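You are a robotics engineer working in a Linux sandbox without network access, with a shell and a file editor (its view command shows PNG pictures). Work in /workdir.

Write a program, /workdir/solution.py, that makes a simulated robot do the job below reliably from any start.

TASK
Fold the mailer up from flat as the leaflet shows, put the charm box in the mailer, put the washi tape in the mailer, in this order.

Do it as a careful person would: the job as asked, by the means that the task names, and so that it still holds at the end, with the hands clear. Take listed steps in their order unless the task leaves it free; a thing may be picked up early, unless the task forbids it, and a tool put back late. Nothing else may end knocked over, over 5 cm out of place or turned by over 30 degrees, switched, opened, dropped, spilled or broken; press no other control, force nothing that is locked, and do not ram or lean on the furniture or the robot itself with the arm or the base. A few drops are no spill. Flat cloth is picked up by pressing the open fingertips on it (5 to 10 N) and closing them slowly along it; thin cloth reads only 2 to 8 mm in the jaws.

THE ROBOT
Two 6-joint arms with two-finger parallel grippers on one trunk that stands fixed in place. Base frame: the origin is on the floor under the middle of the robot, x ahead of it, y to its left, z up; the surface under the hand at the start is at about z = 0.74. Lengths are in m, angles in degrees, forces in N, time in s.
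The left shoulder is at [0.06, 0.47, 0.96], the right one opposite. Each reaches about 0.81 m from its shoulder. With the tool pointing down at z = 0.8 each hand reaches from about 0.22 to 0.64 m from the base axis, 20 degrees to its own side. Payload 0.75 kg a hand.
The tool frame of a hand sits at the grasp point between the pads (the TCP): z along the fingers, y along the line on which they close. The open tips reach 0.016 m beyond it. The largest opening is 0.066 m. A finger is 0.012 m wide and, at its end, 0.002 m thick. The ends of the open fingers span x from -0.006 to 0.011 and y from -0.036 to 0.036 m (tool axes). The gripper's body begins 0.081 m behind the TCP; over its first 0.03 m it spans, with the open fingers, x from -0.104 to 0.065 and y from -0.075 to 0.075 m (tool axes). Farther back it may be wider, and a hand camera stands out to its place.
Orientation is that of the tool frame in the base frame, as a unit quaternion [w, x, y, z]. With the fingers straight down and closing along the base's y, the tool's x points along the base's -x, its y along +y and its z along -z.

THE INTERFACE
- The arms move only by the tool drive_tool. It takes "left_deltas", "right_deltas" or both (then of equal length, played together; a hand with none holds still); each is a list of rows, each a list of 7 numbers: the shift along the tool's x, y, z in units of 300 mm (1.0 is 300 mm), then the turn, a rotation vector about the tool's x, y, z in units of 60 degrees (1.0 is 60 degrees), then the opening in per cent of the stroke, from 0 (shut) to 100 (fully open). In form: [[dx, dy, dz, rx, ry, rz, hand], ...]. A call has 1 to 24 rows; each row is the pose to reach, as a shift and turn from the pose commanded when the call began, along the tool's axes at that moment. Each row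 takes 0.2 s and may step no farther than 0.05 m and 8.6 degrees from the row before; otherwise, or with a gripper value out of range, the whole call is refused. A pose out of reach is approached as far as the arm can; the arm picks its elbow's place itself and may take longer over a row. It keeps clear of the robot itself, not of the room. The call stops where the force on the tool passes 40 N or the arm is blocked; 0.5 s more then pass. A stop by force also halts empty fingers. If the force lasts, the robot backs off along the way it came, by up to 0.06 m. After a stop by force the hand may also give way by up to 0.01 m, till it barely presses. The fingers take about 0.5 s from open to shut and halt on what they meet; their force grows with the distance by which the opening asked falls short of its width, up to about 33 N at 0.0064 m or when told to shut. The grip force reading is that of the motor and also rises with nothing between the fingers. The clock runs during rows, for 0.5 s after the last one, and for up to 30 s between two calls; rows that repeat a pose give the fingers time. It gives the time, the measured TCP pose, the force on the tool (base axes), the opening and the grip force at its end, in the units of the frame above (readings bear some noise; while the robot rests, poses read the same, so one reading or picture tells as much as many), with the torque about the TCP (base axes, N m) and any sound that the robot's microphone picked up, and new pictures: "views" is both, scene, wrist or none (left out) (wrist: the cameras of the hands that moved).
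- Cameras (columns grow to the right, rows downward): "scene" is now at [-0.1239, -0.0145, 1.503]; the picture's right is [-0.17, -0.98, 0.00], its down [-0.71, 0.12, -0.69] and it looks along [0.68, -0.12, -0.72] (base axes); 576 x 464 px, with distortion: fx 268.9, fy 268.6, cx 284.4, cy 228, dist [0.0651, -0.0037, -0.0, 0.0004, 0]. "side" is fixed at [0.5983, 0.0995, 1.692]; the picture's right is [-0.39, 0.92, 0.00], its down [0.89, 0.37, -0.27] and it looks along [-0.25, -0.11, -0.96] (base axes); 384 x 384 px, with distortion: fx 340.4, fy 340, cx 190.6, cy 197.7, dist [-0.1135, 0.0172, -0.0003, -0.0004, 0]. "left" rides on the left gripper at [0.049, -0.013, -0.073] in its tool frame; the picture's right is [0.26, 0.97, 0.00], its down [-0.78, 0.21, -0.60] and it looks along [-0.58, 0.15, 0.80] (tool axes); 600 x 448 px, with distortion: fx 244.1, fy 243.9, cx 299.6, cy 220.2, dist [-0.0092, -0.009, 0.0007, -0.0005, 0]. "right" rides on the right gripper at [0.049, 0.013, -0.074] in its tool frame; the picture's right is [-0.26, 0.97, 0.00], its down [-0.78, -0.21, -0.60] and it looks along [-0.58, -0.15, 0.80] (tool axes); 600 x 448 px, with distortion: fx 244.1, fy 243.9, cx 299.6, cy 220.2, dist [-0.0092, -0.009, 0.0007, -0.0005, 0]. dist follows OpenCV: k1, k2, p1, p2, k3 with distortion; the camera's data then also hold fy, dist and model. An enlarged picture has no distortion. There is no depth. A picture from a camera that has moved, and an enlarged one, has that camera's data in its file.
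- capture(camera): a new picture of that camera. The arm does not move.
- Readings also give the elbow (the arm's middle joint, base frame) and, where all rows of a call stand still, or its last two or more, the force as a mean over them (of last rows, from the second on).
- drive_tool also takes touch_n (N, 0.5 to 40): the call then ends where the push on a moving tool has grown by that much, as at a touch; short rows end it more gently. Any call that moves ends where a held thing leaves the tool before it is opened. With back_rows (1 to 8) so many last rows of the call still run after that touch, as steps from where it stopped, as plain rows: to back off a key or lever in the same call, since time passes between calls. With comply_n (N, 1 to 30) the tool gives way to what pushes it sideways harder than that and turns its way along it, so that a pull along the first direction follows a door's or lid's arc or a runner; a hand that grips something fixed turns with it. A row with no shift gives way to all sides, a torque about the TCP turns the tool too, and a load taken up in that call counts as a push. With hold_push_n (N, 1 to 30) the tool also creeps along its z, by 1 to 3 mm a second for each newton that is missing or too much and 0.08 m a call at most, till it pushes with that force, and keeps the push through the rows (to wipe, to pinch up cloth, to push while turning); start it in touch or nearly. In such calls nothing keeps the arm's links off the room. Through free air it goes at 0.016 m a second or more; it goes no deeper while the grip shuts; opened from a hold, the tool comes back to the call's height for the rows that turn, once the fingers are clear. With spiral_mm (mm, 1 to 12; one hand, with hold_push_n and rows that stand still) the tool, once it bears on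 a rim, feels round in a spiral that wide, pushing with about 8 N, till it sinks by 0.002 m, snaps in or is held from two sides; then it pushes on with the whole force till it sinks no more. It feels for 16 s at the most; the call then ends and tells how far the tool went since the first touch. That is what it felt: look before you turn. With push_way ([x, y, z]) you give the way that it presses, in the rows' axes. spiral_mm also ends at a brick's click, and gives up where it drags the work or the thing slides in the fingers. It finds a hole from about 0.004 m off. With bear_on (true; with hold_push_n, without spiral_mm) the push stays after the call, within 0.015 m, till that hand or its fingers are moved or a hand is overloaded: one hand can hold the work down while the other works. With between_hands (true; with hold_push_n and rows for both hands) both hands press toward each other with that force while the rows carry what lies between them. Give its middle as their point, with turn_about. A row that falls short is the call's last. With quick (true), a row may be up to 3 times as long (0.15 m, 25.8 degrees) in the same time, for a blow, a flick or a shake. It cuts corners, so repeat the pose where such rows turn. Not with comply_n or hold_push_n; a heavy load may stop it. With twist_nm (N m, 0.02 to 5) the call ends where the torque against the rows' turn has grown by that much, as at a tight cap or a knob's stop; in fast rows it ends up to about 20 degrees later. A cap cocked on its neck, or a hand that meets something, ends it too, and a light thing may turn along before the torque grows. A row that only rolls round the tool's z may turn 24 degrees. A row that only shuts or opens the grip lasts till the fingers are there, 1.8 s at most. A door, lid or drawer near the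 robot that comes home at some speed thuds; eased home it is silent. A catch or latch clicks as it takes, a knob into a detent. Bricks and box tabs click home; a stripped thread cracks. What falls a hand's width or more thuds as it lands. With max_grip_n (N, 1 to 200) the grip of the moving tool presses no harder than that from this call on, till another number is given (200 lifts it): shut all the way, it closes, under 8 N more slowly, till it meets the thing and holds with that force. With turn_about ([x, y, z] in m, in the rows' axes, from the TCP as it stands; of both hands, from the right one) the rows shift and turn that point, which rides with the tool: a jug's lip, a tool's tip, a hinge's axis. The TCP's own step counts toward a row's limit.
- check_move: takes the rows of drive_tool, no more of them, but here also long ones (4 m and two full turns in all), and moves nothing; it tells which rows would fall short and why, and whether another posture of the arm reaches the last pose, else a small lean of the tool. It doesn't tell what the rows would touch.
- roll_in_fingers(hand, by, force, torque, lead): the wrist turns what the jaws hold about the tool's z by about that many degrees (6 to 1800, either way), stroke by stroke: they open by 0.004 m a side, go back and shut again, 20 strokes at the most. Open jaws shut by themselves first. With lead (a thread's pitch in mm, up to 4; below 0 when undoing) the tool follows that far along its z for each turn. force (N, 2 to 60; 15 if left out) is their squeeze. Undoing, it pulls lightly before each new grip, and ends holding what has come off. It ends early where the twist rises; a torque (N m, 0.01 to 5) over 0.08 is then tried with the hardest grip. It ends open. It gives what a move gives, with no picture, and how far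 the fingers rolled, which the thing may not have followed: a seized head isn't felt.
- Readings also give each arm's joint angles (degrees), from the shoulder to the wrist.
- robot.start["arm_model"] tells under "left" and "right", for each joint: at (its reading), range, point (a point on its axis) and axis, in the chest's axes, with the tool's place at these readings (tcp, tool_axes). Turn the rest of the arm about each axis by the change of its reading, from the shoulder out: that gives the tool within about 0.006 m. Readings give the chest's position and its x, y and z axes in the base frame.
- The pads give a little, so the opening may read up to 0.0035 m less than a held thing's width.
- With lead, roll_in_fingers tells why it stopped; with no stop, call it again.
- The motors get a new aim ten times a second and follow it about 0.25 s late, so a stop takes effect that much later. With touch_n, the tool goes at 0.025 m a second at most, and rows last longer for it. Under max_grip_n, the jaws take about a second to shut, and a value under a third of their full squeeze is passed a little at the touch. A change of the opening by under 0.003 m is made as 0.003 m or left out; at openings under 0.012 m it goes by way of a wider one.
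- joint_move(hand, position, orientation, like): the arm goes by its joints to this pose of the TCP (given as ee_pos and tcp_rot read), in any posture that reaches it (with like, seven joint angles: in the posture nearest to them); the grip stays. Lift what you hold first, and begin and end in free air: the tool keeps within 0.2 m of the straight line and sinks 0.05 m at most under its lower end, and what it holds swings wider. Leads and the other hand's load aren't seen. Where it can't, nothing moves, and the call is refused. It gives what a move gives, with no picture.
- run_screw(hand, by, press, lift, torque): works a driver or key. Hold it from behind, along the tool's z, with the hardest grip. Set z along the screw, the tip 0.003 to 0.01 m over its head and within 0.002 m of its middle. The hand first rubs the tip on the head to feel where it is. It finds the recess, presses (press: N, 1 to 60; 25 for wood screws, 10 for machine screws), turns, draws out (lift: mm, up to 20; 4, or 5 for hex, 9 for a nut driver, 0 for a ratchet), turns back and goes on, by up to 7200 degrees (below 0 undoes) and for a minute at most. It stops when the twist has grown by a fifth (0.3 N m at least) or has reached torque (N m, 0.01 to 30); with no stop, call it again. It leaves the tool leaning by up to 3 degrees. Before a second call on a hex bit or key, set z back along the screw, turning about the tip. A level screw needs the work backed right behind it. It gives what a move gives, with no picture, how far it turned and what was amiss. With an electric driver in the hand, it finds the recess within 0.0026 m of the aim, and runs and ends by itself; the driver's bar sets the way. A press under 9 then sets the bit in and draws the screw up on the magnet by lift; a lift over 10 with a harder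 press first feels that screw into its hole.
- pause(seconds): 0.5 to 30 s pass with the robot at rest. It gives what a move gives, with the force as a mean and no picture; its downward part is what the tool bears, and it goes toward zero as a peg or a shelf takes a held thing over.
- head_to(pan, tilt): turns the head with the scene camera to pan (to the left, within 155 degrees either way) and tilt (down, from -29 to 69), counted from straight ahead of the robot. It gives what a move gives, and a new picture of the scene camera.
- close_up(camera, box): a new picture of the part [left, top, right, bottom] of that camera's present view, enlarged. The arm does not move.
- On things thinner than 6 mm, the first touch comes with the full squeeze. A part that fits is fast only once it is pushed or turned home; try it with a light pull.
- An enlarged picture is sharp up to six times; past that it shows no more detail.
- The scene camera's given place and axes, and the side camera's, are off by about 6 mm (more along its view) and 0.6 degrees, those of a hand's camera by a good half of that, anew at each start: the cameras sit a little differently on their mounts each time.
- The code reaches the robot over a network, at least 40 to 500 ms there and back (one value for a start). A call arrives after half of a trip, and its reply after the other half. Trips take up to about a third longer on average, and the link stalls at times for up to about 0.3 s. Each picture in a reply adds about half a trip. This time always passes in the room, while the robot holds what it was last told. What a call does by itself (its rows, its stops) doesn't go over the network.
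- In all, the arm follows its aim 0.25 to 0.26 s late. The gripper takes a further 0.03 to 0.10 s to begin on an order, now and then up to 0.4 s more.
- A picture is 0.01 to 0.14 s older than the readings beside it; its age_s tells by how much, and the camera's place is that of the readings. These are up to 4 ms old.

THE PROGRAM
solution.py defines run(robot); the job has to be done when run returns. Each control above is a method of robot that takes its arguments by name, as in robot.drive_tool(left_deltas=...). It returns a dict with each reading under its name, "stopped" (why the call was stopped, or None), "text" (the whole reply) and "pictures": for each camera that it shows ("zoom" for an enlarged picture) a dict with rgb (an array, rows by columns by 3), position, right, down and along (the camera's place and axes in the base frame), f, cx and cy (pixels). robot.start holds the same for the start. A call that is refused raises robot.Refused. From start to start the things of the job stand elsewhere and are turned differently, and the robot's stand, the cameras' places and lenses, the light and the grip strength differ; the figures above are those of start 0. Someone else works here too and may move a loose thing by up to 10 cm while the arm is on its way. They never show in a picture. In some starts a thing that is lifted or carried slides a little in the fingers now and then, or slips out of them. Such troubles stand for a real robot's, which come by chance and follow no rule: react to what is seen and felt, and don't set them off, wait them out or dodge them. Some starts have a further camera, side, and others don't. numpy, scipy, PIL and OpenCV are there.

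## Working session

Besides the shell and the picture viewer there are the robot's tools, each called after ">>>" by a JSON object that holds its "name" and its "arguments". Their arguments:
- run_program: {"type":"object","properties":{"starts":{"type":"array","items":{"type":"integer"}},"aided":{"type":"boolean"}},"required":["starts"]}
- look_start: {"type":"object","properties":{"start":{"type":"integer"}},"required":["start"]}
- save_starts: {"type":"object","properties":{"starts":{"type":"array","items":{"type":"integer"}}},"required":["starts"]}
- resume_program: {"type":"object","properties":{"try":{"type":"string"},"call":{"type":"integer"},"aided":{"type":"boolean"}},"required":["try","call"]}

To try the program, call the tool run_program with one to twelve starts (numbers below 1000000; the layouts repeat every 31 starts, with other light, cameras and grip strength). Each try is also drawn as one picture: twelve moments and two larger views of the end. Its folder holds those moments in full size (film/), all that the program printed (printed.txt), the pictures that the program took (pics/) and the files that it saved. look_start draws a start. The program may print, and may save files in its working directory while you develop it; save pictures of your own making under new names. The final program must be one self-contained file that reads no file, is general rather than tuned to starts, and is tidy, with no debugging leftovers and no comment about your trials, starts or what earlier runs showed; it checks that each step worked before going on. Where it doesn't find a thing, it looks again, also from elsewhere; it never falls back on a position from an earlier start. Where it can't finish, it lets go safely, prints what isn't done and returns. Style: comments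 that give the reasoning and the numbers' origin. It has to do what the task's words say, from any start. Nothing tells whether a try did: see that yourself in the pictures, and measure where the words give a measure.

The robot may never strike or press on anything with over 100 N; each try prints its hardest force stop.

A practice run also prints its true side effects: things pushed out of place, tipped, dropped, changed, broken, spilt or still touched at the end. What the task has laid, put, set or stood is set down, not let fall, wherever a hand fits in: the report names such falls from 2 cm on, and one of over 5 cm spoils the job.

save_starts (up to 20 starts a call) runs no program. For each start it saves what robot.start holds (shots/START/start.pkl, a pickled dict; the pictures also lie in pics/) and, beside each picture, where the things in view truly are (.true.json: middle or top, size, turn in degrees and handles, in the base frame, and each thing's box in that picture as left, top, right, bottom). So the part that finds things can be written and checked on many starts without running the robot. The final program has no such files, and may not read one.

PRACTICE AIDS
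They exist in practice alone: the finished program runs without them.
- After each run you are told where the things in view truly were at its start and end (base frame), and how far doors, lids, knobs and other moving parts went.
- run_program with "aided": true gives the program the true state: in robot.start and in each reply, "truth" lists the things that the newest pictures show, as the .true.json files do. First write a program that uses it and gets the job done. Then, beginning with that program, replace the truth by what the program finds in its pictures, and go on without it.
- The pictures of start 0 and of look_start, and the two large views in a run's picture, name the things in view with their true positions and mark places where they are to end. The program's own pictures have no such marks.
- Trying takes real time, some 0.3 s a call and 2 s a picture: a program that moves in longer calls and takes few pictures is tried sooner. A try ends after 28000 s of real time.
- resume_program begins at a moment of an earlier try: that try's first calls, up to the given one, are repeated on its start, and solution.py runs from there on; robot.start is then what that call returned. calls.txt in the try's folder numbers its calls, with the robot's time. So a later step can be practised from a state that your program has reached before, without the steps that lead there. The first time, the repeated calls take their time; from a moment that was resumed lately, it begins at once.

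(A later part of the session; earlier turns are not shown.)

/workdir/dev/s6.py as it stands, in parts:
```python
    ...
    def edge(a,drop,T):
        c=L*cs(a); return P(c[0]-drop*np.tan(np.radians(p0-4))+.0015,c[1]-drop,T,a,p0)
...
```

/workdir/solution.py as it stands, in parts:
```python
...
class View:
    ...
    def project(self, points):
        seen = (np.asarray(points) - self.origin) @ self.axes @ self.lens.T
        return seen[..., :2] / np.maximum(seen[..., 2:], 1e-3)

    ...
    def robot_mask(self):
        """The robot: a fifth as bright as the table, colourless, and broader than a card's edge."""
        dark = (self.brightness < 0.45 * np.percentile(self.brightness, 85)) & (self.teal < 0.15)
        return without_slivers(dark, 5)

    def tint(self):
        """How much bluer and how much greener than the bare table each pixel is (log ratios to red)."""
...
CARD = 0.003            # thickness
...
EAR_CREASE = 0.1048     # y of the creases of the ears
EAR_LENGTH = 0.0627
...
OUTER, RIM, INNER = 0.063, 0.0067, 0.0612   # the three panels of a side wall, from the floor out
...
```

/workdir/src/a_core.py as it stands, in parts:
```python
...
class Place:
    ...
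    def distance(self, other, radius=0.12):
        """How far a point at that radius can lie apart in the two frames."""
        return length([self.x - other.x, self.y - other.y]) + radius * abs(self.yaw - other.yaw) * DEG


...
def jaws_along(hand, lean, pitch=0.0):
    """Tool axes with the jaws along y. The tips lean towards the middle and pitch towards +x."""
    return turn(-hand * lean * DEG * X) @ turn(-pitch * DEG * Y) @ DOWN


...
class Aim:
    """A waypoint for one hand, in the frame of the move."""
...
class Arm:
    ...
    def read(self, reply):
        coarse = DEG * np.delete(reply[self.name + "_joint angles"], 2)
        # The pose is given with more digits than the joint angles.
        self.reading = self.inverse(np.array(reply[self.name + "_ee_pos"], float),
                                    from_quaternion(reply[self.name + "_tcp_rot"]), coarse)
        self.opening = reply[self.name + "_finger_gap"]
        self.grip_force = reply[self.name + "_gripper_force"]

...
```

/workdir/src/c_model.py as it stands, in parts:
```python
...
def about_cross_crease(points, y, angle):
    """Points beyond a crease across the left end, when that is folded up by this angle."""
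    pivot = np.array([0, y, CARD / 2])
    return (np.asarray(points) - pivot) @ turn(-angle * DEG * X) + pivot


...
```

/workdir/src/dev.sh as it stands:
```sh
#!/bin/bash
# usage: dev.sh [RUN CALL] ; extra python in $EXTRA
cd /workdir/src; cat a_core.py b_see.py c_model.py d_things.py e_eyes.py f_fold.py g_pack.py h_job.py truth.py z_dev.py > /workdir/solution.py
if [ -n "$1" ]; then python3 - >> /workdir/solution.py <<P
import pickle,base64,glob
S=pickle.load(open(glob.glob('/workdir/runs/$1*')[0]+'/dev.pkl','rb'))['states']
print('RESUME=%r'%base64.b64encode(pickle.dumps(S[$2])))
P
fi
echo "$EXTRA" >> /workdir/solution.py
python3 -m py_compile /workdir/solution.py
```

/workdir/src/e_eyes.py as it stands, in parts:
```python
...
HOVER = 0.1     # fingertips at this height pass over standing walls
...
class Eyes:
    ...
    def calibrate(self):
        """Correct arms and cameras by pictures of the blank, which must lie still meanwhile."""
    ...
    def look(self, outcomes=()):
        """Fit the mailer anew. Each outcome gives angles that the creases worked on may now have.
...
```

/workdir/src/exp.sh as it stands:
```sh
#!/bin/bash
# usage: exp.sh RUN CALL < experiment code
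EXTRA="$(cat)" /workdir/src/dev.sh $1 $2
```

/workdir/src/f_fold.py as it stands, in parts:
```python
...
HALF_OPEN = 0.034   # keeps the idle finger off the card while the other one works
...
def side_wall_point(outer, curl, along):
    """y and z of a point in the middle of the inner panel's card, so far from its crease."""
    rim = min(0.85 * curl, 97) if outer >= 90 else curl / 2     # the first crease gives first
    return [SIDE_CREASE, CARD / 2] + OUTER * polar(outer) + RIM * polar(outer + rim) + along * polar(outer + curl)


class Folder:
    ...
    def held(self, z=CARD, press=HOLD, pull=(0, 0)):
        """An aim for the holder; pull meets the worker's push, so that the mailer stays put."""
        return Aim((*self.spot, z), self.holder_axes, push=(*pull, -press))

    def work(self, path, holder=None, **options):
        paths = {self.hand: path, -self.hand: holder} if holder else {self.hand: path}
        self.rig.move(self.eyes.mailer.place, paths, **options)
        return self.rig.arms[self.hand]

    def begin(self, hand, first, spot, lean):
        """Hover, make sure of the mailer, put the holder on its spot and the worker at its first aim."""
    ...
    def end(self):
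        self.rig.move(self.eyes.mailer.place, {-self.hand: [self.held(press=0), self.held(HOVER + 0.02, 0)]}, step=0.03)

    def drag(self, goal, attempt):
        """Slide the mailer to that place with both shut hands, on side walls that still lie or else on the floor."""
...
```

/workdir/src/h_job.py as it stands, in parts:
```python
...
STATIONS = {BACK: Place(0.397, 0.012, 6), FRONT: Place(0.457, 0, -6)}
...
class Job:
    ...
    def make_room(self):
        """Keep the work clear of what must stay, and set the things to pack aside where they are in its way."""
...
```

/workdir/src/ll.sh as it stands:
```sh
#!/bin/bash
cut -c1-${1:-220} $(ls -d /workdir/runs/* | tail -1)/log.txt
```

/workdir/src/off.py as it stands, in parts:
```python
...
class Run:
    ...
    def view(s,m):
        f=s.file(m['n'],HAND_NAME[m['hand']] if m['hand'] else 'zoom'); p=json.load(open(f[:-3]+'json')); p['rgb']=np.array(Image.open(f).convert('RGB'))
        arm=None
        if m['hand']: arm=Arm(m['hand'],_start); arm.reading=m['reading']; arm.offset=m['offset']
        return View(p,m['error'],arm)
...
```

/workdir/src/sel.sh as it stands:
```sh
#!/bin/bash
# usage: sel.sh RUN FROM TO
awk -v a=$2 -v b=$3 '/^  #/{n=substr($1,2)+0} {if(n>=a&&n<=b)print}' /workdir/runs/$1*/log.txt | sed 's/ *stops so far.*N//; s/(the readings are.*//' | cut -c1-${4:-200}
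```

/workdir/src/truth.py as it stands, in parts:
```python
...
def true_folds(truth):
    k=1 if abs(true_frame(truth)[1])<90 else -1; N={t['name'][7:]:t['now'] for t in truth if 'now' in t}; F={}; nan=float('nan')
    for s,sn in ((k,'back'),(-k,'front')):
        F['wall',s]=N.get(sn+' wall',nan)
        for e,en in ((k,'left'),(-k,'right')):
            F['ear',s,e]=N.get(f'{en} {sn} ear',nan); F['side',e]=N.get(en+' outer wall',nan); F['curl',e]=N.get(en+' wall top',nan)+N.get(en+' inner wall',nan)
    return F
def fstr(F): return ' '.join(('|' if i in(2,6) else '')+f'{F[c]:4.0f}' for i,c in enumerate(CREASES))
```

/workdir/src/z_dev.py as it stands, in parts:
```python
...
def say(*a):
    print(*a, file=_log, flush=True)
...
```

View /tmp/m.png

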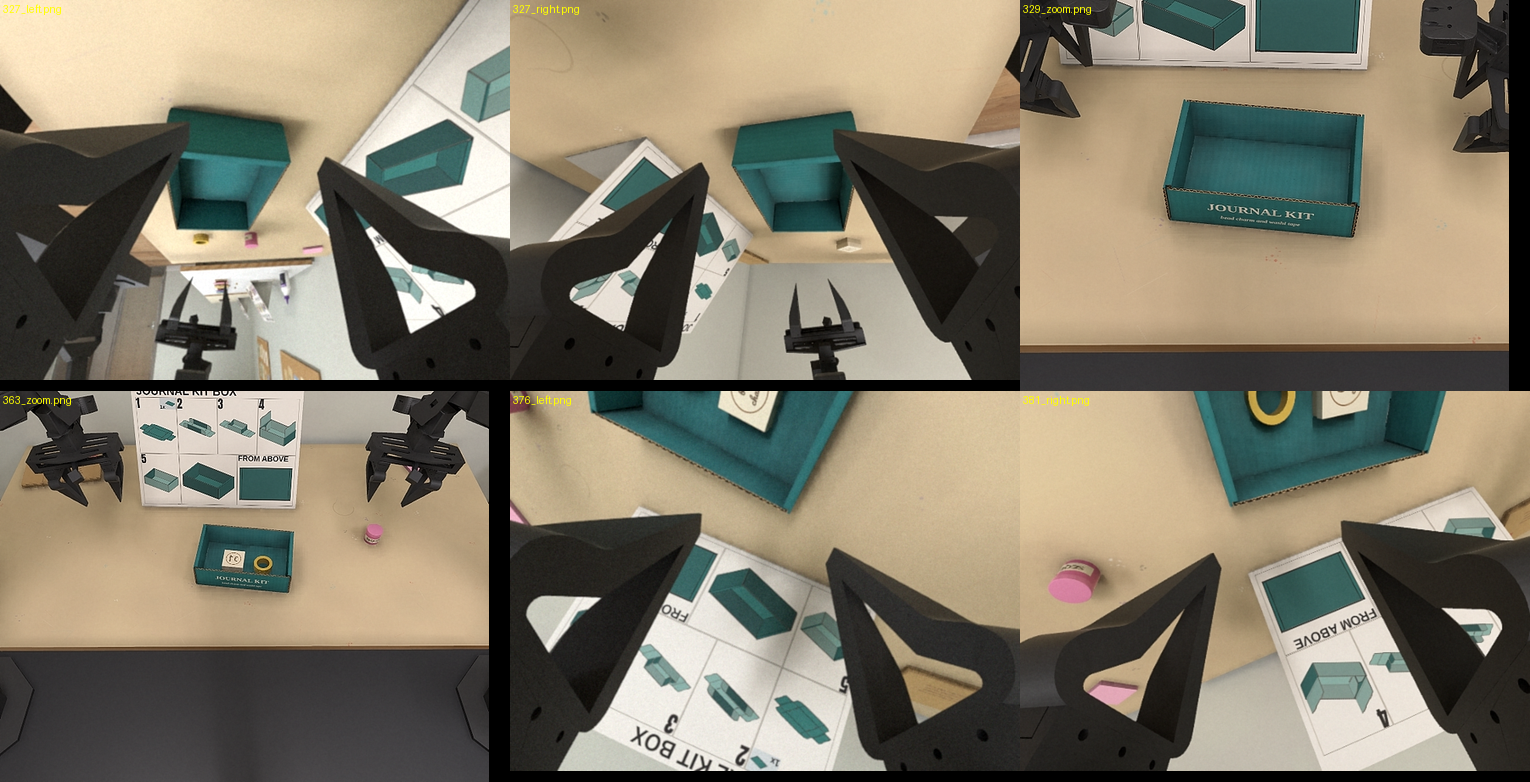

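```bash
cd /workdir; cat > /tmp/t21.py <<'E'
exec(open('/workdir/src/off.py').read())
R=Run('053'); out=[]
for f in R.fits:
    if 'kind' in f and f['views'][0]['n'] in (316,318,300):
        v=R.view(f['views'][0]); b,g=v.tint()
        t=[t for t in f['truth'] if t['name']==f['kind']][0]; c=v.project(np.array(t['centre'])+[.011,0.003,0]).astype(int); r=45 if f['views'][0]['n']!=300 else 110
        cr=lambda a:cv2.resize(np.ascontiguousarray(a[max(0,c[1]-r):c[1]+r,max(0,c[0]-r):c[0]+r]),(270,270),interpolation=cv2.INTER_NEAREST)
        gr=lambda a:np.dstack([np.clip(cr(a),0,255)]*3)
        out.append(np.hstack([cr(v.rgb),gr(128+b*150),gr(128+g*400),gr(128+v.teal*300),gr(255.*v.robot_mask())]))
Image.fromarray(np.vstack(out).astype(np.uint8)).save('/tmp/m.png')
E
python3 /tmp/t21.py
```

```text
(no output)
```

View /tmp/m.png

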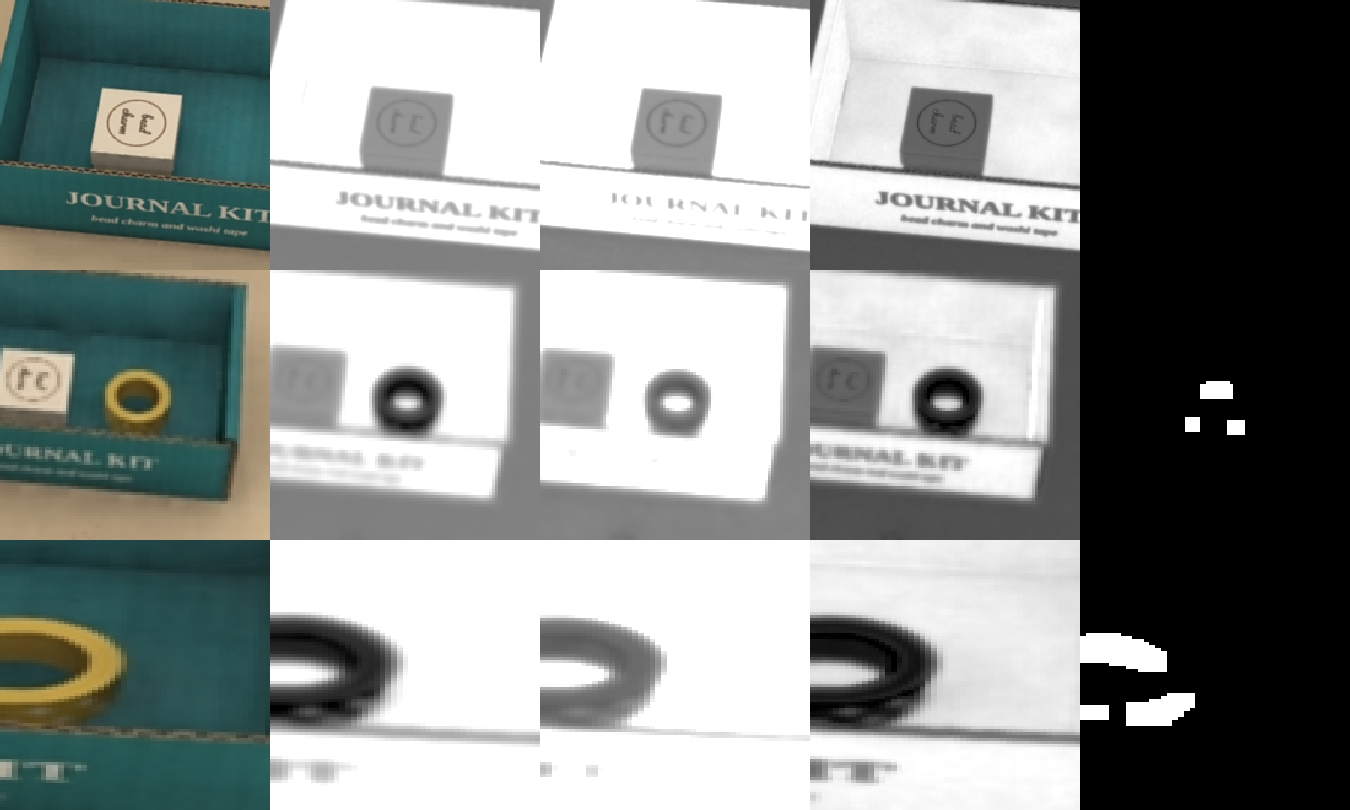

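```bash
cd /workdir/src; src=/workdir/src; $src/sel.sh 050_start0 190 196 170; cat > x_lift.py <<'E'
def lift(job, hand, edge, angles, spot, lean, grip, down=3, split=1, tlean=25, taper=True, low=0):
    self=job.folder
    def aim(angle, out=0.0, up=0.0, push=0.0, down=0.0):
        x, y, z = edge(angle)
        return Aim((x, hand * (y + out), z - CARD / 2 + up), jaws_along(hand, tlean), HALF_OPEN, hand, (0, -hand * push, -down))
    def against(push): return self.held(pull=(0, hand * push / 2))
    self.begin(hand, aim(0, 0.008), spot, lean)
    push = 4.5
    arm = self.work([aim(0, 0.008, down=down), aim(0, down=down), aim(0, push=push, down=down)], [self.held(), self.held(), against(push)], step=0.005)
    while arm.grip_force < grip - 0.5 and push < 9:
        push += min(2, 0.9 * (grip - arm.grip_force))
        self.work([aim(0, push=push, down=down)], [against(push)])
    say('push',push)
    pushes = [push * (min(1, 1.25 - angle / angles[-1]) if taper else 1) for angle in angles]
    A=[aim(angle, push=push) for angle, push in zip(angles, pushes)]; B=[*map(against, pushes)]
    for i in range(0,len(A),split): self.work(A[i:i+split],B[i:i+split],step=0.012)
    top = angles[-1]
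    self.work([aim(0.75 * top, 0.009), aim(0.6 * top, 0.02), aim(0.6 * top, 0.025, 0.04), aim(0, 0.01, HOVER + 0.02)], [self.held()])
    self.end()
def ear_edge(side,end=1): return lambda angle: about_cross_crease((0.093, EAR_CREASE + EAR_LENGTH, CARD / 2), EAR_CREASE, angle) * [side, 1, 1]
E
(cat x_lift.py; cat <<'E'
def experiment(job):
    lift(job,1,ear_edge(1),(0, 2, 4, 6, 9, 12, 15, 18, 21, 24, 28, 32),(0.093,0.05),35,5.5,taper=False)
E
) | ./exp.sh 050_start2 34
```

```text
  #190 t=395 17r L(-124 40 114) e(-5 -0 -1) g45.0/0.0 F6 R(10 -46 107) e(-5 4 -3) g0.0/0.0 F7   84   17 | -35  -35    9    1 |  -0    0    1    0
 conf #191 (464.6 -1.4 -5.2) wrong 0.003 cpu 0.1 err(0.2 -2.4 -0.1)
  #192 t=398 11r L(-126 43 10) e(-7 3 -4) g45.1/0.1 F5 R(12 -46 4) e(-3 4 1) g0.0/0.0 F21   84   12 | -35  -35    9    1 |   0    0    1    0
  #193 t=403 21r L(-7 35 30) e(-13 -5 6) g47.2/7.5 F38 R(14 -48 3) e(-1 2 0) g0.0/0.1 F21   84  137 | -35  -35   -4   -5 |   0    0    0    0
  #194 t=406 12r L(-74 41 110) e(-5 1 -3) g45.0/0.0 F4 R(14 -48 4) e(-1 2 1) g0.0/0.1 F23   84   73 | -35  -35    5   -1 |   0    0    0    0
  #195 t=408 8r R(11 -46 117) e(-4 4 -3) g0.0/0.1 F3   84   73 | -35  -35    5   -1 |  -0    0    0    0
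  #196 t=412 18r L(-4 200 137) e(-4 0 -3) g0.0/24.0 F5 R(-3 -198 138) e(-3 2 -2) g0.0/0.0 F7  nan   73 | -35  -35    5   -1 |  -0    0    0    0
 LOOK #197 (471.6 -1.4 -7.6) wrong 0.025 cpu 0.8 err(0.6 -2.8 -0.2)
     est    85  130 | -36  -36  -23  -90 |   0    0    0    0
     true  nan   73 | -35  -35    5   -1 |  -0    0    0    0
```

>>> {"name": "resume_program", "arguments": {"try": "050_start2", "call": 34, "aided": true}}

```text
start 2: the program ran to its end; ended at 112 s after 22 calls; force stops 0; side effects: none; picture: runs/054_start2/film.png
truly, at the start (base frame, m): mailer middle [0.482, -0.019, 0.741], turned -91.0 degrees; charm box middle [0.616, 0.357, 0.753], turned 58.0 degrees; mailer inside top [0.486, -0.019, 0.743], turned -91.0 degrees; washi tape middle [0.471, -0.331, 0.75], turned 118.0 degrees; mailer right front ear middle [0.382, -0.151, 0.741], turned to 0.0 degrees (shut 90.0, open 0.0); mailer right outer wall middle [0.479, -0.159, 0.741], turned to 0.0 degrees (shut 90.0, open 0.0); mailer right wall top middle [0.478, -0.193, 0.741], turned to 0.0 degrees (shut 90.0, open 0.0); mailer front wall middle [0.384, -0.016, 0.741], turned to 0.0 degrees (shut 90.0, open 0.0); mailer right inner wall middle [0.477, -0.228, 0.741], turned to 0.0 degrees (shut 90.0, open 0.0); mailer right back ear middle [0.576, -0.156, 0.741], turned to 0.0 degrees (shut 90.0, open 0.0); sequin pot middle [0.58, -0.33, 0.759], turned -90.0 degrees; mailer left front ear middle [0.389, 0.119, 0.741], turned to 0.0 degrees (shut 90.0, open 0.0); mailer back wall middle [0.581, -0.021, 0.741], turned to 0.0 degrees (shut 90.0, open 0.0)
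truly, at the end (base frame, m): mailer middle [0.409, 0.016, 0.741], turned -84.0 degrees; charm box middle [0.616, 0.357, 0.753], turned 58.0 degrees; mailer inside top [0.413, 0.016, 0.743], turned -84.0 degrees; washi tape middle [0.471, -0.331, 0.75], turned 118.0 degrees; mailer left back ear middle [0.492, 0.158, 0.752], turned to 20.3 degrees (shut 90.0, open 0.0); mailer back wall middle [0.507, 0.026, 0.741], turned to -0.0 degrees (shut 90.0, open 0.0); mailer right back ear middle [0.519, -0.109, 0.742], turned to 0.2 degrees (shut 90.0, open 0.0); mailer left wall top middle [0.392, 0.19, 0.742], turned to 0.5 degrees (shut 90.0, open 0.0); mailer left outer wall middle [0.395, 0.155, 0.742], turned to 0.0 degrees (shut 90.0, open 0.0); mailer left inner wall middle [0.388, 0.224, 0.742], turned to -0.0 degrees (shut 90.0, open 0.0); mailer right outer wall middle [0.423, -0.124, 0.742], turned to 0.0 degrees (shut 90.0, open 0.0); mailer right wall top middle [0.426, -0.158, 0.742], turned to 0.5 degrees (shut 90.0, open 0.0); mailer right inner wall middle [0.43, -0.192, 0.742], turned to -0.0 degrees (shut 90.0, open 0.0); mailer left front ear middle [0.299, 0.14, 0.742], turned to 0.0 degrees (shut 90.0, open 0.0); mailer front wall middle [0.311, 0.006, 0.742], turned to 0.1 degrees (shut 90.0, open 0.0); mailer right front ear middle [0.326, -0.128, 0.742], turned to 0.0 degrees (shut 90.0, open 0.0)
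truly, parts that move: mailer right front ear turns from 90 (shut) to 0 (open) degrees: 0 at the start, 0 to 0 on the way, 0 at the end; mailer right outer wall turns from 90 (shut) to 0 (open) degrees: 0 at the start, 0 to 0 on the way, 0 at the end; mailer right wall top turns from 90 (shut) to 0 (open) degrees: 0 at the start, 0 to 0.5 on the way, 0.5 at the end; mailer front wall turns from 90 (shut) to 0 (open) degrees: 0 at the start, 0 to 0.1 on the way, 0.1 at the end; mailer right inner wall turns from 90 (shut) to 0 (open) degrees: 0 at the start, 0 to 0 on the way, -0 at the end; mailer right back ear turns from 90 (shut) to 0 (open) degrees: 0 at the start, 0 to 0.2 on the way, 0.2 at the end; mailer left front ear turns from 90 (shut) to 0 (open) degrees: 0 at the start, 0 to 0 on the way, 0 at the end; mailer back wall turns from 90 (shut) to 0 (open) degrees: 0 at the start, 0 to 0.1 on the way, -0 at the end
```

```bash
/workdir/src/ll.sh 170 | sed 's/ R(.* F[0-9]* / /'
```

```text
  #36 t=84 17r L(90 156 111) e(-3 -4 -6) g35.0/0.1 F6  0 0 | 0 0 0 0 | -0 -0 0 0 rim 0/0 @407,15,6 
 conf #37 (410.0 9.4 5.3) wrong 0.003 cpu 0.0 err(3.4 -5.6 -0.7)
  #38 t=88 11r L(91 160 7) e(-2 -0 0) g35.0/0.0 F15  0 0 | 0 0 0 0 | 0 0 0 0 rim 0/0 @407,15,6 
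  #39 t=90 5r L(96 152 8) e(3 0 1) g35.3/1.5 F18  0 0 | 0 0 0 0 | 0 0 0 0 rim 0/0 @407,15,6 
  #40 t=91 1r L(98 152 8) e(5 -0 0) g34.6/3.7 F19  0 0 | 0 0 0 0 | 0 0 0 0 rim 0/0 @408,15,6 
  #41 t=92 1r L(98 152 8) e(5 -1 0) g34.6/4.4 F19  0 0 | 0 0 0 0 | 0 0 0 0 rim 0/0 @408,15,6 
  #42 t=93 1r L(98 151 8) e(5 -1 1) g35.0/4.9 F19  0 0 | 0 0 0 0 | 0 0 0 0 rim 0/0 @408,14,6 
push 9.11
  #43 t=94 1r L(99 151 8) e(6 -1 1) g35.3/5.8 F16  0 0 | 0 0 0 0 | 0 0 0 0 rim 0/0 @408,14,6 
  #44 t=96 1r L(99 151 8) e(6 -1 -1) g35.3/5.7 F12  0 0 | 0 0 0 0 | 0 0 0 0 rim 0/0 @408,14,6 
  #45 t=97 1r L(100 151 8) e(7 -1 -3) g35.0/6.0 F13  0 0 | 0 0 0 0 | 0 0 0 0 rim 0/0 @408,14,6 
  #46 t=98 1r L(100 151 10) e(7 -1 -4) g35.0/5.0 F13  0 0 | 2 0 0 0 | 0 0 0 0 rim 0/0 @408,14,6 
  #47 t=99 1r L(100 151 14) e(7 -0 -3) g35.0/5.5 F12  0 0 | 6 0 0 0 | 0 0 0 0 rim 0/0 @409,14,6 
  #48 t=100 1r L(100 150 19) e(7 -1 -1) g35.0/5.4 F12  0 0 | 11 0 0 0 | 0 0 0 0 rim 0/0 @409,14,6 
  #49 t=101 1r L(100 149 23) e(7 -1 -0) g34.6/5.0 F12  0 0 | 14 0 0 0 | 0 0 0 0 rim 0/0 @409,14,6 
  #50 t=102 1r L(100 148 28) e(7 -1 2) g34.6/4.2 F14  0 0 | 19 0 0 0 | 0 0 0 0 rim 0/0 @409,14,6 
  #51 t=103 1r L(100 146 32) e(7 -2 3) g34.6/4.5 F12  0 0 | 23 0 0 0 | 0 0 0 0 rim 0/0 @409,14,6 
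  #52 t=104 1r L(100 144 36) e(7 -2 4) g34.6/4.0 F14  0 0 | 27 0 0 0 | 0 0 0 0 rim 0/0 @409,14,6 
  #53 t=106 1r L(100 139 45) e(7 -5 9) g34.2/3.4 F14  0 0 | 36 0 0 0 | 0 0 0 0 rim 0/0 @409,14,6 
  #54 t=107 1r L(100 132 54) e(7 -11 14) g33.8/2.3 F11  0 0 | 47 0 0 0 | 0 0 0 0 rim 0/0 @409,14,6 
  #55 t=109 9r L(91 162 122) e(-2 -1 -5) g33.1/0.1 F3  0 0 | 20 0 0 0 | 0 0 0 0 rim 0/0 @409,14,6 
  #56 t=112 8r  -0 0 | 20 0 0 0 | 0 0 0 0 rim 0/0 @409,16,6 
END #56 t=111.8
```

```bash
cd /workdir/src; cat >> x_lift.py <<'E'
def side_edge(angle): return (0, *side_wall_point(angle, 1.8 * angle, INNER))
def goto(job,side):
    for i in range(3):
        if job.eyes.mailer.place.distance(STATIONS[side])>0.018: job.folder.drag(STATIONS[side],i); job.eyes.look()
def result(tag): say('RESULT',tag,re.sub(' +',' ',fstr(true_folds(TAP.truth))))
E
(cat x_lift.py; cat <<'E'
def experiment(job):
    job.eyes.calibrate(); job.make_room(); job.eyes.look()
    for side in (1,-1):
        goto(job,side)
        for end in (1,-1):
            lift(job,end,ear_edge(side),(0, 2, 4, 6, 9, 12, 15, 18, 21, 24, 28, 32),(0.093*side,0.05),35,5.5,taper=False,split=99)
            job.eyes.look([{('ear',side,end):20}]); result((side,end))
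    for end in (1,-1):
        lift(job,end,side_edge,(0, 0.7, 1.4, 2, 3, 4, 5.5, 7, 9, 11, 13, 16, 19, 22, 25, 28),(0,0.045),14,4.5,taper=False,split=99)
        job.eyes.look([{('side',end):20}]); result(('side',end))
E
) | ./exp.sh
```

```text
(no output)
```

>>> {"name": "run_program", "arguments": {"starts": [1,2,7], "aided": true}}

```text
start 1: the program ran to its end; ended at 282 s after 137 calls; force stops 0; side effects: none; picture: runs/055_start1/film.png
truly, at the start (base frame, m): mailer middle [0.393, 0.08, 0.741], turned -123.0 degrees; charm box middle [0.369, 0.342, 0.753], turned 58.0 degrees; mailer inside top [0.396, 0.078, 0.743], turned -123.0 degrees; washi tape middle [0.318, -0.252, 0.75], turned 15.0 degrees; mailer right wall top middle [0.298, -0.067, 0.741], turned to 0.0 degrees (shut 90.0, open 0.0); mailer right back ear middle [0.401, -0.085, 0.741], turned to 0.0 degrees (shut 90.0, open 0.0); mailer right outer wall middle [0.317, -0.037, 0.741], turned to 0.0 degrees (shut 90.0, open 0.0); mailer left front ear middle [0.385, 0.246, 0.741], turned to 0.0 degrees (shut 90.0, open 0.0); mailer right inner wall middle [0.279, -0.095, 0.741], turned to 0.0 degrees (shut 90.0, open 0.0); mailer left wall top middle [0.488, 0.227, 0.741], turned to 0.0 degrees (shut 90.0, open 0.0); mailer left outer wall middle [0.469, 0.198, 0.741], turned to 0.0 degrees (shut 90.0, open 0.0); mailer left inner wall middle [0.506, 0.256, 0.741], turned to 0.0 degrees (shut 90.0, open 0.0); mailer right front ear middle [0.238, 0.02, 0.741], turned to 0.0 degrees (shut 90.0, open 0.0); mailer back wall middle [0.475, 0.027, 0.741], turned to 0.0 degrees (shut 90.0, open 0.0); mailer left back ear middle [0.547, 0.141, 0.741], turned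 to 0.0 degrees (shut 90.0, open 0.0); mailer front wall middle [0.31, 0.134, 0.741], turned to 0.0 degrees (shut 90.0, open 0.0)
truly, at the end (base frame, m): mailer middle [0.469, -0.003, 0.741], turned -95.0 degrees; charm box middle [0.38, 0.382, 0.753], turned 56.0 degrees; mailer inside top [0.473, -0.004, 0.743], turned -95.0 degrees; washi tape middle [0.318, -0.252, 0.75], turned 15.0 degrees; mailer right inner wall middle [0.45, -0.206, 0.772], turned to 0.3 degrees (shut 90.0, open 0.0); mailer left inner wall middle [0.487, 0.203, 0.753], turned to 18.7 degrees (shut 90.0, open 0.0); mailer right wall top middle [0.453, -0.175, 0.757], turned to 11.9 degrees (shut 90.0, open 0.0); mailer left wall top middle [0.485, 0.171, 0.742], turned to 2.0 degrees (shut 90.0, open 0.0); mailer left outer wall middle [0.481, 0.136, 0.742], turned to 0.2 degrees (shut 90.0, open 0.0); mailer right outer wall middle [0.456, -0.142, 0.749], turned to 13.1 degrees (shut 90.0, open 0.0); sequin pot middle [0.53, -0.28, 0.759], turned -90.0 degrees; mailer left front ear middle [0.385, 0.14, 0.742], turned to 1.8 degrees (shut 90.0, open 0.0); mailer right front ear middle [0.36, -0.127, 0.752], turned to 21.3 degrees (shut 90.0, open 0.0); mailer left back ear middle [0.577, 0.122, 0.744], turned to 3.8 degrees (shut 90.0, open 0.0); mailer right back ear middle [0.553, -0.146, 0.742], turned to 0.1 degrees (shut 90.0, open 0.0); mailer front wall middle [0.371, 0.006, 0.742], turned to 0.0 degrees (shut 90.0, open 0.0)
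truly, parts that move: mailer right wall top turns from 90 (shut) to 0 (open) degrees: 0 at the start, 0 to 33 on the way, 11.9 at the end; mailer right back ear turns from 90 (shut) to 0 (open) degrees: 0 at the start, 0 to 1.2 on the way, 0.1 at the end; mailer right outer wall turns from 90 (shut) to 0 (open) degrees: 0 at the start, 0 to 38.5 on the way, 13.1 at the end; mailer left front ear turns from 90 (shut) to 0 (open) degrees: 0 at the start, 0 to 1.8 on the way, 1.8 at the end; mailer right inner wall turns from 90 (shut) to 0 (open) degrees: 0 at the start, 0 to 13.7 on the way, 0.3 at the end; mailer left wall top turns from 90 (shut) to 0 (open) degrees: 0 at the start, 0 to 2 on the way, 2 at the end; mailer left outer wall turns from 90 (shut) to 0 (open) degrees: 0 at the start, -0.1 to 0.2 on the way, 0.2 at the end; mailer left inner wall turns from 90 (shut) to 0 (open) degrees: 0 at the start, 0 to 18.7 on the way, 18.7 at the end

start 2: the program ran to its end; ended at 267 s after 115 calls; force stops 0; side effects: none; picture: runs/055_start2/film.png
truly, at the start (base frame, m): mailer middle [0.482, -0.019, 0.741], turned -91.0 degrees; charm box middle [0.616, 0.357, 0.753], turned 58.0 degrees; mailer inside top [0.486, -0.019, 0.743], turned -91.0 degrees; washi tape middle [0.471, -0.331, 0.75], turned 118.0 degrees; mailer right front ear middle [0.382, -0.151, 0.741], turned to 0.0 degrees (shut 90.0, open 0.0); mailer right outer wall middle [0.479, -0.159, 0.741], turned to 0.0 degrees (shut 90.0, open 0.0); mailer right wall top middle [0.478, -0.193, 0.741], turned to 0.0 degrees (shut 90.0, open 0.0); mailer front wall middle [0.384, -0.016, 0.741], turned to 0.0 degrees (shut 90.0, open 0.0); mailer right inner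 wall middle [0.477, -0.228, 0.741], turned to 0.0 degrees (shut 90.0, open 0.0); mailer right back ear middle [0.576, -0.156, 0.741], turned to 0.0 degrees (shut 90.0, open 0.0); sequin pot middle [0.58, -0.33, 0.759], turned -90.0 degrees; mailer left front ear middle [0.389, 0.119, 0.741], turned to 0.0 degrees (shut 90.0, open 0.0); mailer back wall middle [0.581, -0.021, 0.741], turned to 0.0 degrees (shut 90.0, open 0.0)
truly, at the end (base frame, m): mailer middle [0.464, -0.005, 0.741], turned -96.0 degrees; charm box middle [0.616, 0.357, 0.753], turned 58.0 degrees; mailer inside top [0.468, -0.005, 0.743], turned -96.0 degrees; washi tape middle [0.471, -0.331, 0.75], turned 118.0 degrees; mailer left inner wall middle [0.485, 0.202, 0.753], turned to 16.3 degrees (shut 90.0, open 0.0); mailer left wall top middle [0.482, 0.169, 0.742], turned to 3.5 degrees (shut 90.0, open 0.0); mailer right inner wall middle [0.443, -0.212, 0.746], turned to 0.3 degrees (shut 90.0, open 0.0); mailer right wall top middle [0.446, -0.178, 0.742], turned to 6.1 degrees (shut 90.0, open 0.0); mailer left outer wall middle [0.478, 0.135, 0.742], turned to 0.1 degrees (shut 90.0, open 0.0); mailer right outer wall middle [0.45, -0.144, 0.742], turned to 0.1 degrees (shut 90.0, open 0.0); mailer left front ear middle [0.382, 0.139, 0.744], turned to 4.4 degrees (shut 90.0, open 0.0); mailer right front ear middle [0.354, -0.127, 0.751], turned to 18.4 degrees (shut 90.0, open 0.0); mailer left back ear middle [0.574, 0.12, 0.743], turned to 3.2 degrees (shut 90.0, open 0.0); mailer right back ear middle [0.547, -0.149, 0.742], turned to 0.6 degrees (shut 90.0, open 0.0); sequin pot middle [0.58, -0.33, 0.759], turned -90.0 degrees; mailer front wall middle [0.366, 0.005, 0.742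], turned to 0.0 degrees (shut 90.0, open 0.0)
truly, parts that move: mailer right front ear turns from 90 (shut) to 0 (open) degrees: 0 at the start, 0 to 44.8 on the way, 18.4 at the end; mailer right outer wall turns from 90 (shut) to 0 (open) degrees: 0 at the start, -0.1 to 0.1 on the way, 0.1 at the end; mailer right wall top turns from 90 (shut) to 0 (open) degrees: 0 at the start, 0 to 6.1 on the way, 6.1 at the end; mailer front wall turns from 90 (shut) to 0 (open) degrees: 0 at the start, -0.1 to 0.1 on the way, 0 at the end; mailer right inner wall turns from 90 (shut) to 0 (open) degrees: 0 at the start, 0 to 0.3 on the way, 0.3 at the end; mailer right back ear turns from 90 (shut) to 0 (open) degrees: 0 at the start, 0 to 0.6 on the way, 0.6 at the end; mailer left front ear turns from 90 (shut) to 0 (open) degrees: 0 at the start, 0 to 4.4 on the way, 4.4 at the end; mailer back wall turns from 90 (shut) to 0 (open) degrees: 0 at the start, 0 to 0.1 on the way, 0.1 at the end

start 7: the program ran to its end; ended at 241 s after 126 calls; force stops 0; side effects: none; picture: runs/055_start7/film.png
truly, at the start (base frame, m): mailer middle [0.391, 0.027, 0.741], turned -96.0 degrees; charm box middle [0.479, 0.331, 0.753], turned -153.0 degrees; mailer inside top [0.394, 0.026, 0.743], turned -96.0 degrees; washi tape middle [0.432, -0.339, 0.75], turned -108.0 degrees; mailer left outer wall middle [0.405, 0.166, 0.741], turned to 0.0 degrees (shut 90.0, open 0.0); mailer left wall top middle [0.409, 0.2, 0.741], turned to 0.0 degrees (shut 90.0, open 0.0); mailer left inner wall middle [0.413, 0.235, 0.741], turned to 0.0 degrees (shut 90.0, open 0.0); mailer left front ear middle [0.309, 0.171, 0.741], turned to 0.0 degrees (shut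 90.0, open 0.0); mailer left back ear middle [0.501, 0.15, 0.741], turned to 0.0 degrees (shut 90.0, open 0.0); mailer right wall top middle [0.372, -0.147, 0.741], turned to 0.0 degrees (shut 90.0, open 0.0); mailer right outer wall middle [0.376, -0.113, 0.741], turned to 0.0 degrees (shut 90.0, open 0.0); mailer front wall middle [0.293, 0.037, 0.741], turned to 0.0 degrees (shut 90.0, open 0.0); mailer right inner wall middle [0.368, -0.181, 0.741], turned to 0.0 degrees (shut 90.0, open 0.0); mailer right front ear middle [0.28, -0.097, 0.741], turned to 0.0 degrees (shut 90.0, open 0.0); mailer back wall middle [0.488, 0.016, 0.741], turned to 0.0 degrees (shut 90.0, open 0.0); mailer right back ear middle [0.472, -0.118, 0.741], turned to 0.0 degrees (shut 90.0, open 0.0)
truly, at the end (base frame, m): mailer middle [0.47, -0.004, 0.741], turned -96.0 degrees; charm box middle [0.477, 0.395, 0.753], turned -154.0 degrees; mailer inside top [0.474, -0.005, 0.743], turned -96.0 degrees; washi tape middle [0.432, -0.339, 0.75], turned -108.0 degrees; mailer left inner wall middle [0.492, 0.202, 0.752], turned to 11.8 degrees (shut 90.0, open 0.0); mailer right inner wall middle [0.447, -0.21, 0.76], turned to 0.4 degrees (shut 90.0, open 0.0); mailer left wall top middle [0.489, 0.17, 0.742], turned to 6.7 degrees (shut 90.0, open 0.0); mailer right wall top middle [0.45, -0.177, 0.75], turned to 9.9 degrees (shut 90.0, open 0.0); mailer left outer wall middle [0.485, 0.135, 0.742], turned to 0.1 degrees (shut 90.0, open 0.0); mailer right outer wall middle [0.454, -0.143, 0.745], turned to 6.9 degrees (shut 90.0, open 0.0); sequin pot middle [0.53, -0.28, 0.759], turned -90.0 degrees; mailer left front ear middle [0.388, 0.139, 0.75], turned to 16.4 degrees (shut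 90.0, open 0.0); mailer left back ear middle [0.581, 0.119, 0.744], turned to 3.9 degrees (shut 90.0, open 0.0); mailer right front ear middle [0.359, -0.126, 0.751], turned to 19.3 degrees (shut 90.0, open 0.0); mailer right back ear middle [0.551, -0.146, 0.753], turned to 23.5 degrees (shut 90.0, open 0.0); mailer back wall middle [0.567, -0.015, 0.742], turned to 0.1 degrees (shut 90.0, open 0.0)
truly, parts that move: mailer left outer wall turns from 90 (shut) to 0 (open) degrees: 0 at the start, -0.1 to 0.1 on the way, 0.1 at the end; mailer left wall top turns from 90 (shut) to 0 (open) degrees: 0 at the start, 0 to 6.7 on the way, 6.7 at the end; mailer left inner wall turns from 90 (shut) to 0 (open) degrees: 0 at the start, 0 to 11.8 on the way, 11.8 at the end; mailer left front ear turns from 90 (shut) to 0 (open) degrees: 0 at the start, 0 to 41.3 on the way, 16.4 at the end; mailer left back ear turns from 90 (shut) to 0 (open) degrees: 0 at the start, 0 to 3.9 on the way, 3.9 at the end; mailer right wall top turns from 90 (shut) to 0 (open) degrees: 0 at the start, 0 to 9.9 on the way, 9.9 at the end; mailer right outer wall turns from 90 (shut) to 0 (open) degrees: 0 at the start, -0.1 to 6.9 on the way, 6.9 at the end; mailer front wall turns from 90 (shut) to 0 (open) degrees: 0 at the start, -0.1 to 0.1 on the way, 0.1 at the end
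```

```bash
cd /workdir; for s in 1 2 7; do grep -E "^push|RESULT|!!|Error|#.* (1[2-9]|2[0-9])r.* g3[0-9].* F" runs/055_start$s/log.txt | grep -vE "e\([^)]*\) g3[0-9.]*/0.[0-2] F[0-9]+ [LR]\([-0-9 ]* 1[01][0-9]\)" | sed -E 's/[LR]\([-0-9 ]*\) e\([-0-9 ]*\) g0.0[^ ]* F[0-9]*//; s/rim.*//' | grep -v " 1[01][0-9]) e" | cut -c1-120; done
```

```text
push 8.12
  #63 t=122 12r L(84 116 46) e(-9 -26 5) g33.0/0.2 F3   0 0 | 3 0 0 0 | 0 0 1 0 
RESULT (1, 1)  nan 0 | 3 0 0 0 | 0 0 1 0
  #68 t=136 16r  R(92 -163 121) e(-1 -2 4) g34.0/0.1 F7  -0 0 | 3 0 nan 0 | 0 0 1 0 
push 9.58
  #75 t=147 12r  R(80 -110 54) e(-13 32 14) g34.0/0.1 F4  0 0 | 3 0 nan 0 | 0 0 1 0 
RESULT (1, -1)  nan 0 | 3 0 0 0 | 0 0 1 0
push 9.83
  #96 t=188 12r L(-100 116 46) e(-7 -27 6) g33.0/0.1 F3   0 -0 | 4 0 1 0 | 0 0 1 0 
RESULT (-1, 1)  nan -0 | 4 0 1 0 | 0 0 1 0
  #101 t=203 16r  R(-92 -162 121) e(1 -2 4) g33.0/0.2 F6  0 -0 | 4 0 1 0 | 0 0 1 0 
push 10.01
  #109 t=215 12r  R(-91 -131 57) e(2 11 16) g33.7/1.6 F11  0 -0 | 4 0 2 50 | 0 0 1 0 
RESULT (-1, -1)  nan -0 | 4 0 2 21 | 0 0 1 0
push 8.3
RESULT ('side', 1)  nan 0 | 4 0 2 21 | 0 0 21 0
push 8.21
RESULT ('side', -1)  nan 0 | 4 0 2 21 | 0 13 21 12
push 9.83
  #43 t=97 12r L(81 110 45) e(-12 -33 5) g33.1/0.1 F3   0 0 | 3 0 0 0 | 0 0 0 0 
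RESULT (1, 1)  nan 0 | 3 0 0 0 | 0 0 0 0
push 9.290000000000001
  #55 t=125 12r  R(81 -110 52) e(-12 33 11) g33.1/0.1 F4  0 0 | 3 0 0 0 | 0 0 0 0 
RESULT (1, -1)  nan 0 | 3 0 0 0 | 0 0 0 0
push 8.66
  #76 t=169 12r L(-101 119 43) e(-8 -24 3) g33.1/0.1 F4   0 -0 | 3 0 4 0 | 0 0 1 0 
RESULT (-1, 1)  nan -0 | 3 1 4 0 | 0 0 1 0
  #81 t=184 16r  R(-91 -161 120) e(2 -1 2) g33.8/0.1 F6  0 -0 | 3 1 4 0 | 0 0 1 0 
push 9.290000000000001
  #88 t=197 12r  R(-91 -135 52) e(2 7 12) g35.0/2.3 F11  0 -0 | 3 1 4 45 | 0 0 1 0 
RESULT (-1, -1)  nan -0 | 3 1 4 18 | 0 -0 1 0
push 8.03
RESULT ('side', 1)  nan 0 | 3 1 4 18 | 0 0 20 0
push 8.5
RESULT ('side', -1)  nan 0 | 3 1 4 18 | 0 0 20 6
push 9.4
  #55 t=98 12r L(81 112 47) e(-12 -30 6) g32.8/0.1 F4   0 0 | 4 0 0 0 | 0 0 1 0 
RESULT (1, 1)  nan 0 | 4 0 0 0 | 0 0 1 0
push 7.94
  #66 t=121 12r  R(95 -129 60) e(2 14 19) g33.4/0.4 F8  0 0 | 4 55 nan 0 | 0 0 1 0 
RESULT (1, -1)  nan 0 | 4 24 0 0 | 0 0 1 0
push 9.58
  #87 t=157 12r L(-88 136 51) e(5 -6 10) g35.2/3.3 F15   0 -0 | 4 24 41 0 | 0 0 1 1 
RESULT (-1, 1)  nan -0 | 4 24 16 0 | 0 0 1 1
  #92 t=171 16r  R(-92 -163 120) e(1 -3 3) g34.0/0.0 F6  0 -0 | 4 24 16 0 | 0 0 1 1 
push 10.03
  #100 t=182 12r  R(-92 -134 55) e(1 9 14) g34.5/1.3 F10  0 -0 | 4 24 16 47 | 0 0 1 1 
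RESULT (-1, -1)  nan -0 | 4 24 16 19 | 0 -0 1 1
push 8.5
RESULT ('side', 1)  0 nan | 4 24 16 19 | -0 0 18 1
push 8.5
RESULT ('side', -1)  0 nan | 4 24 16 19 | 0 7 18 10
```

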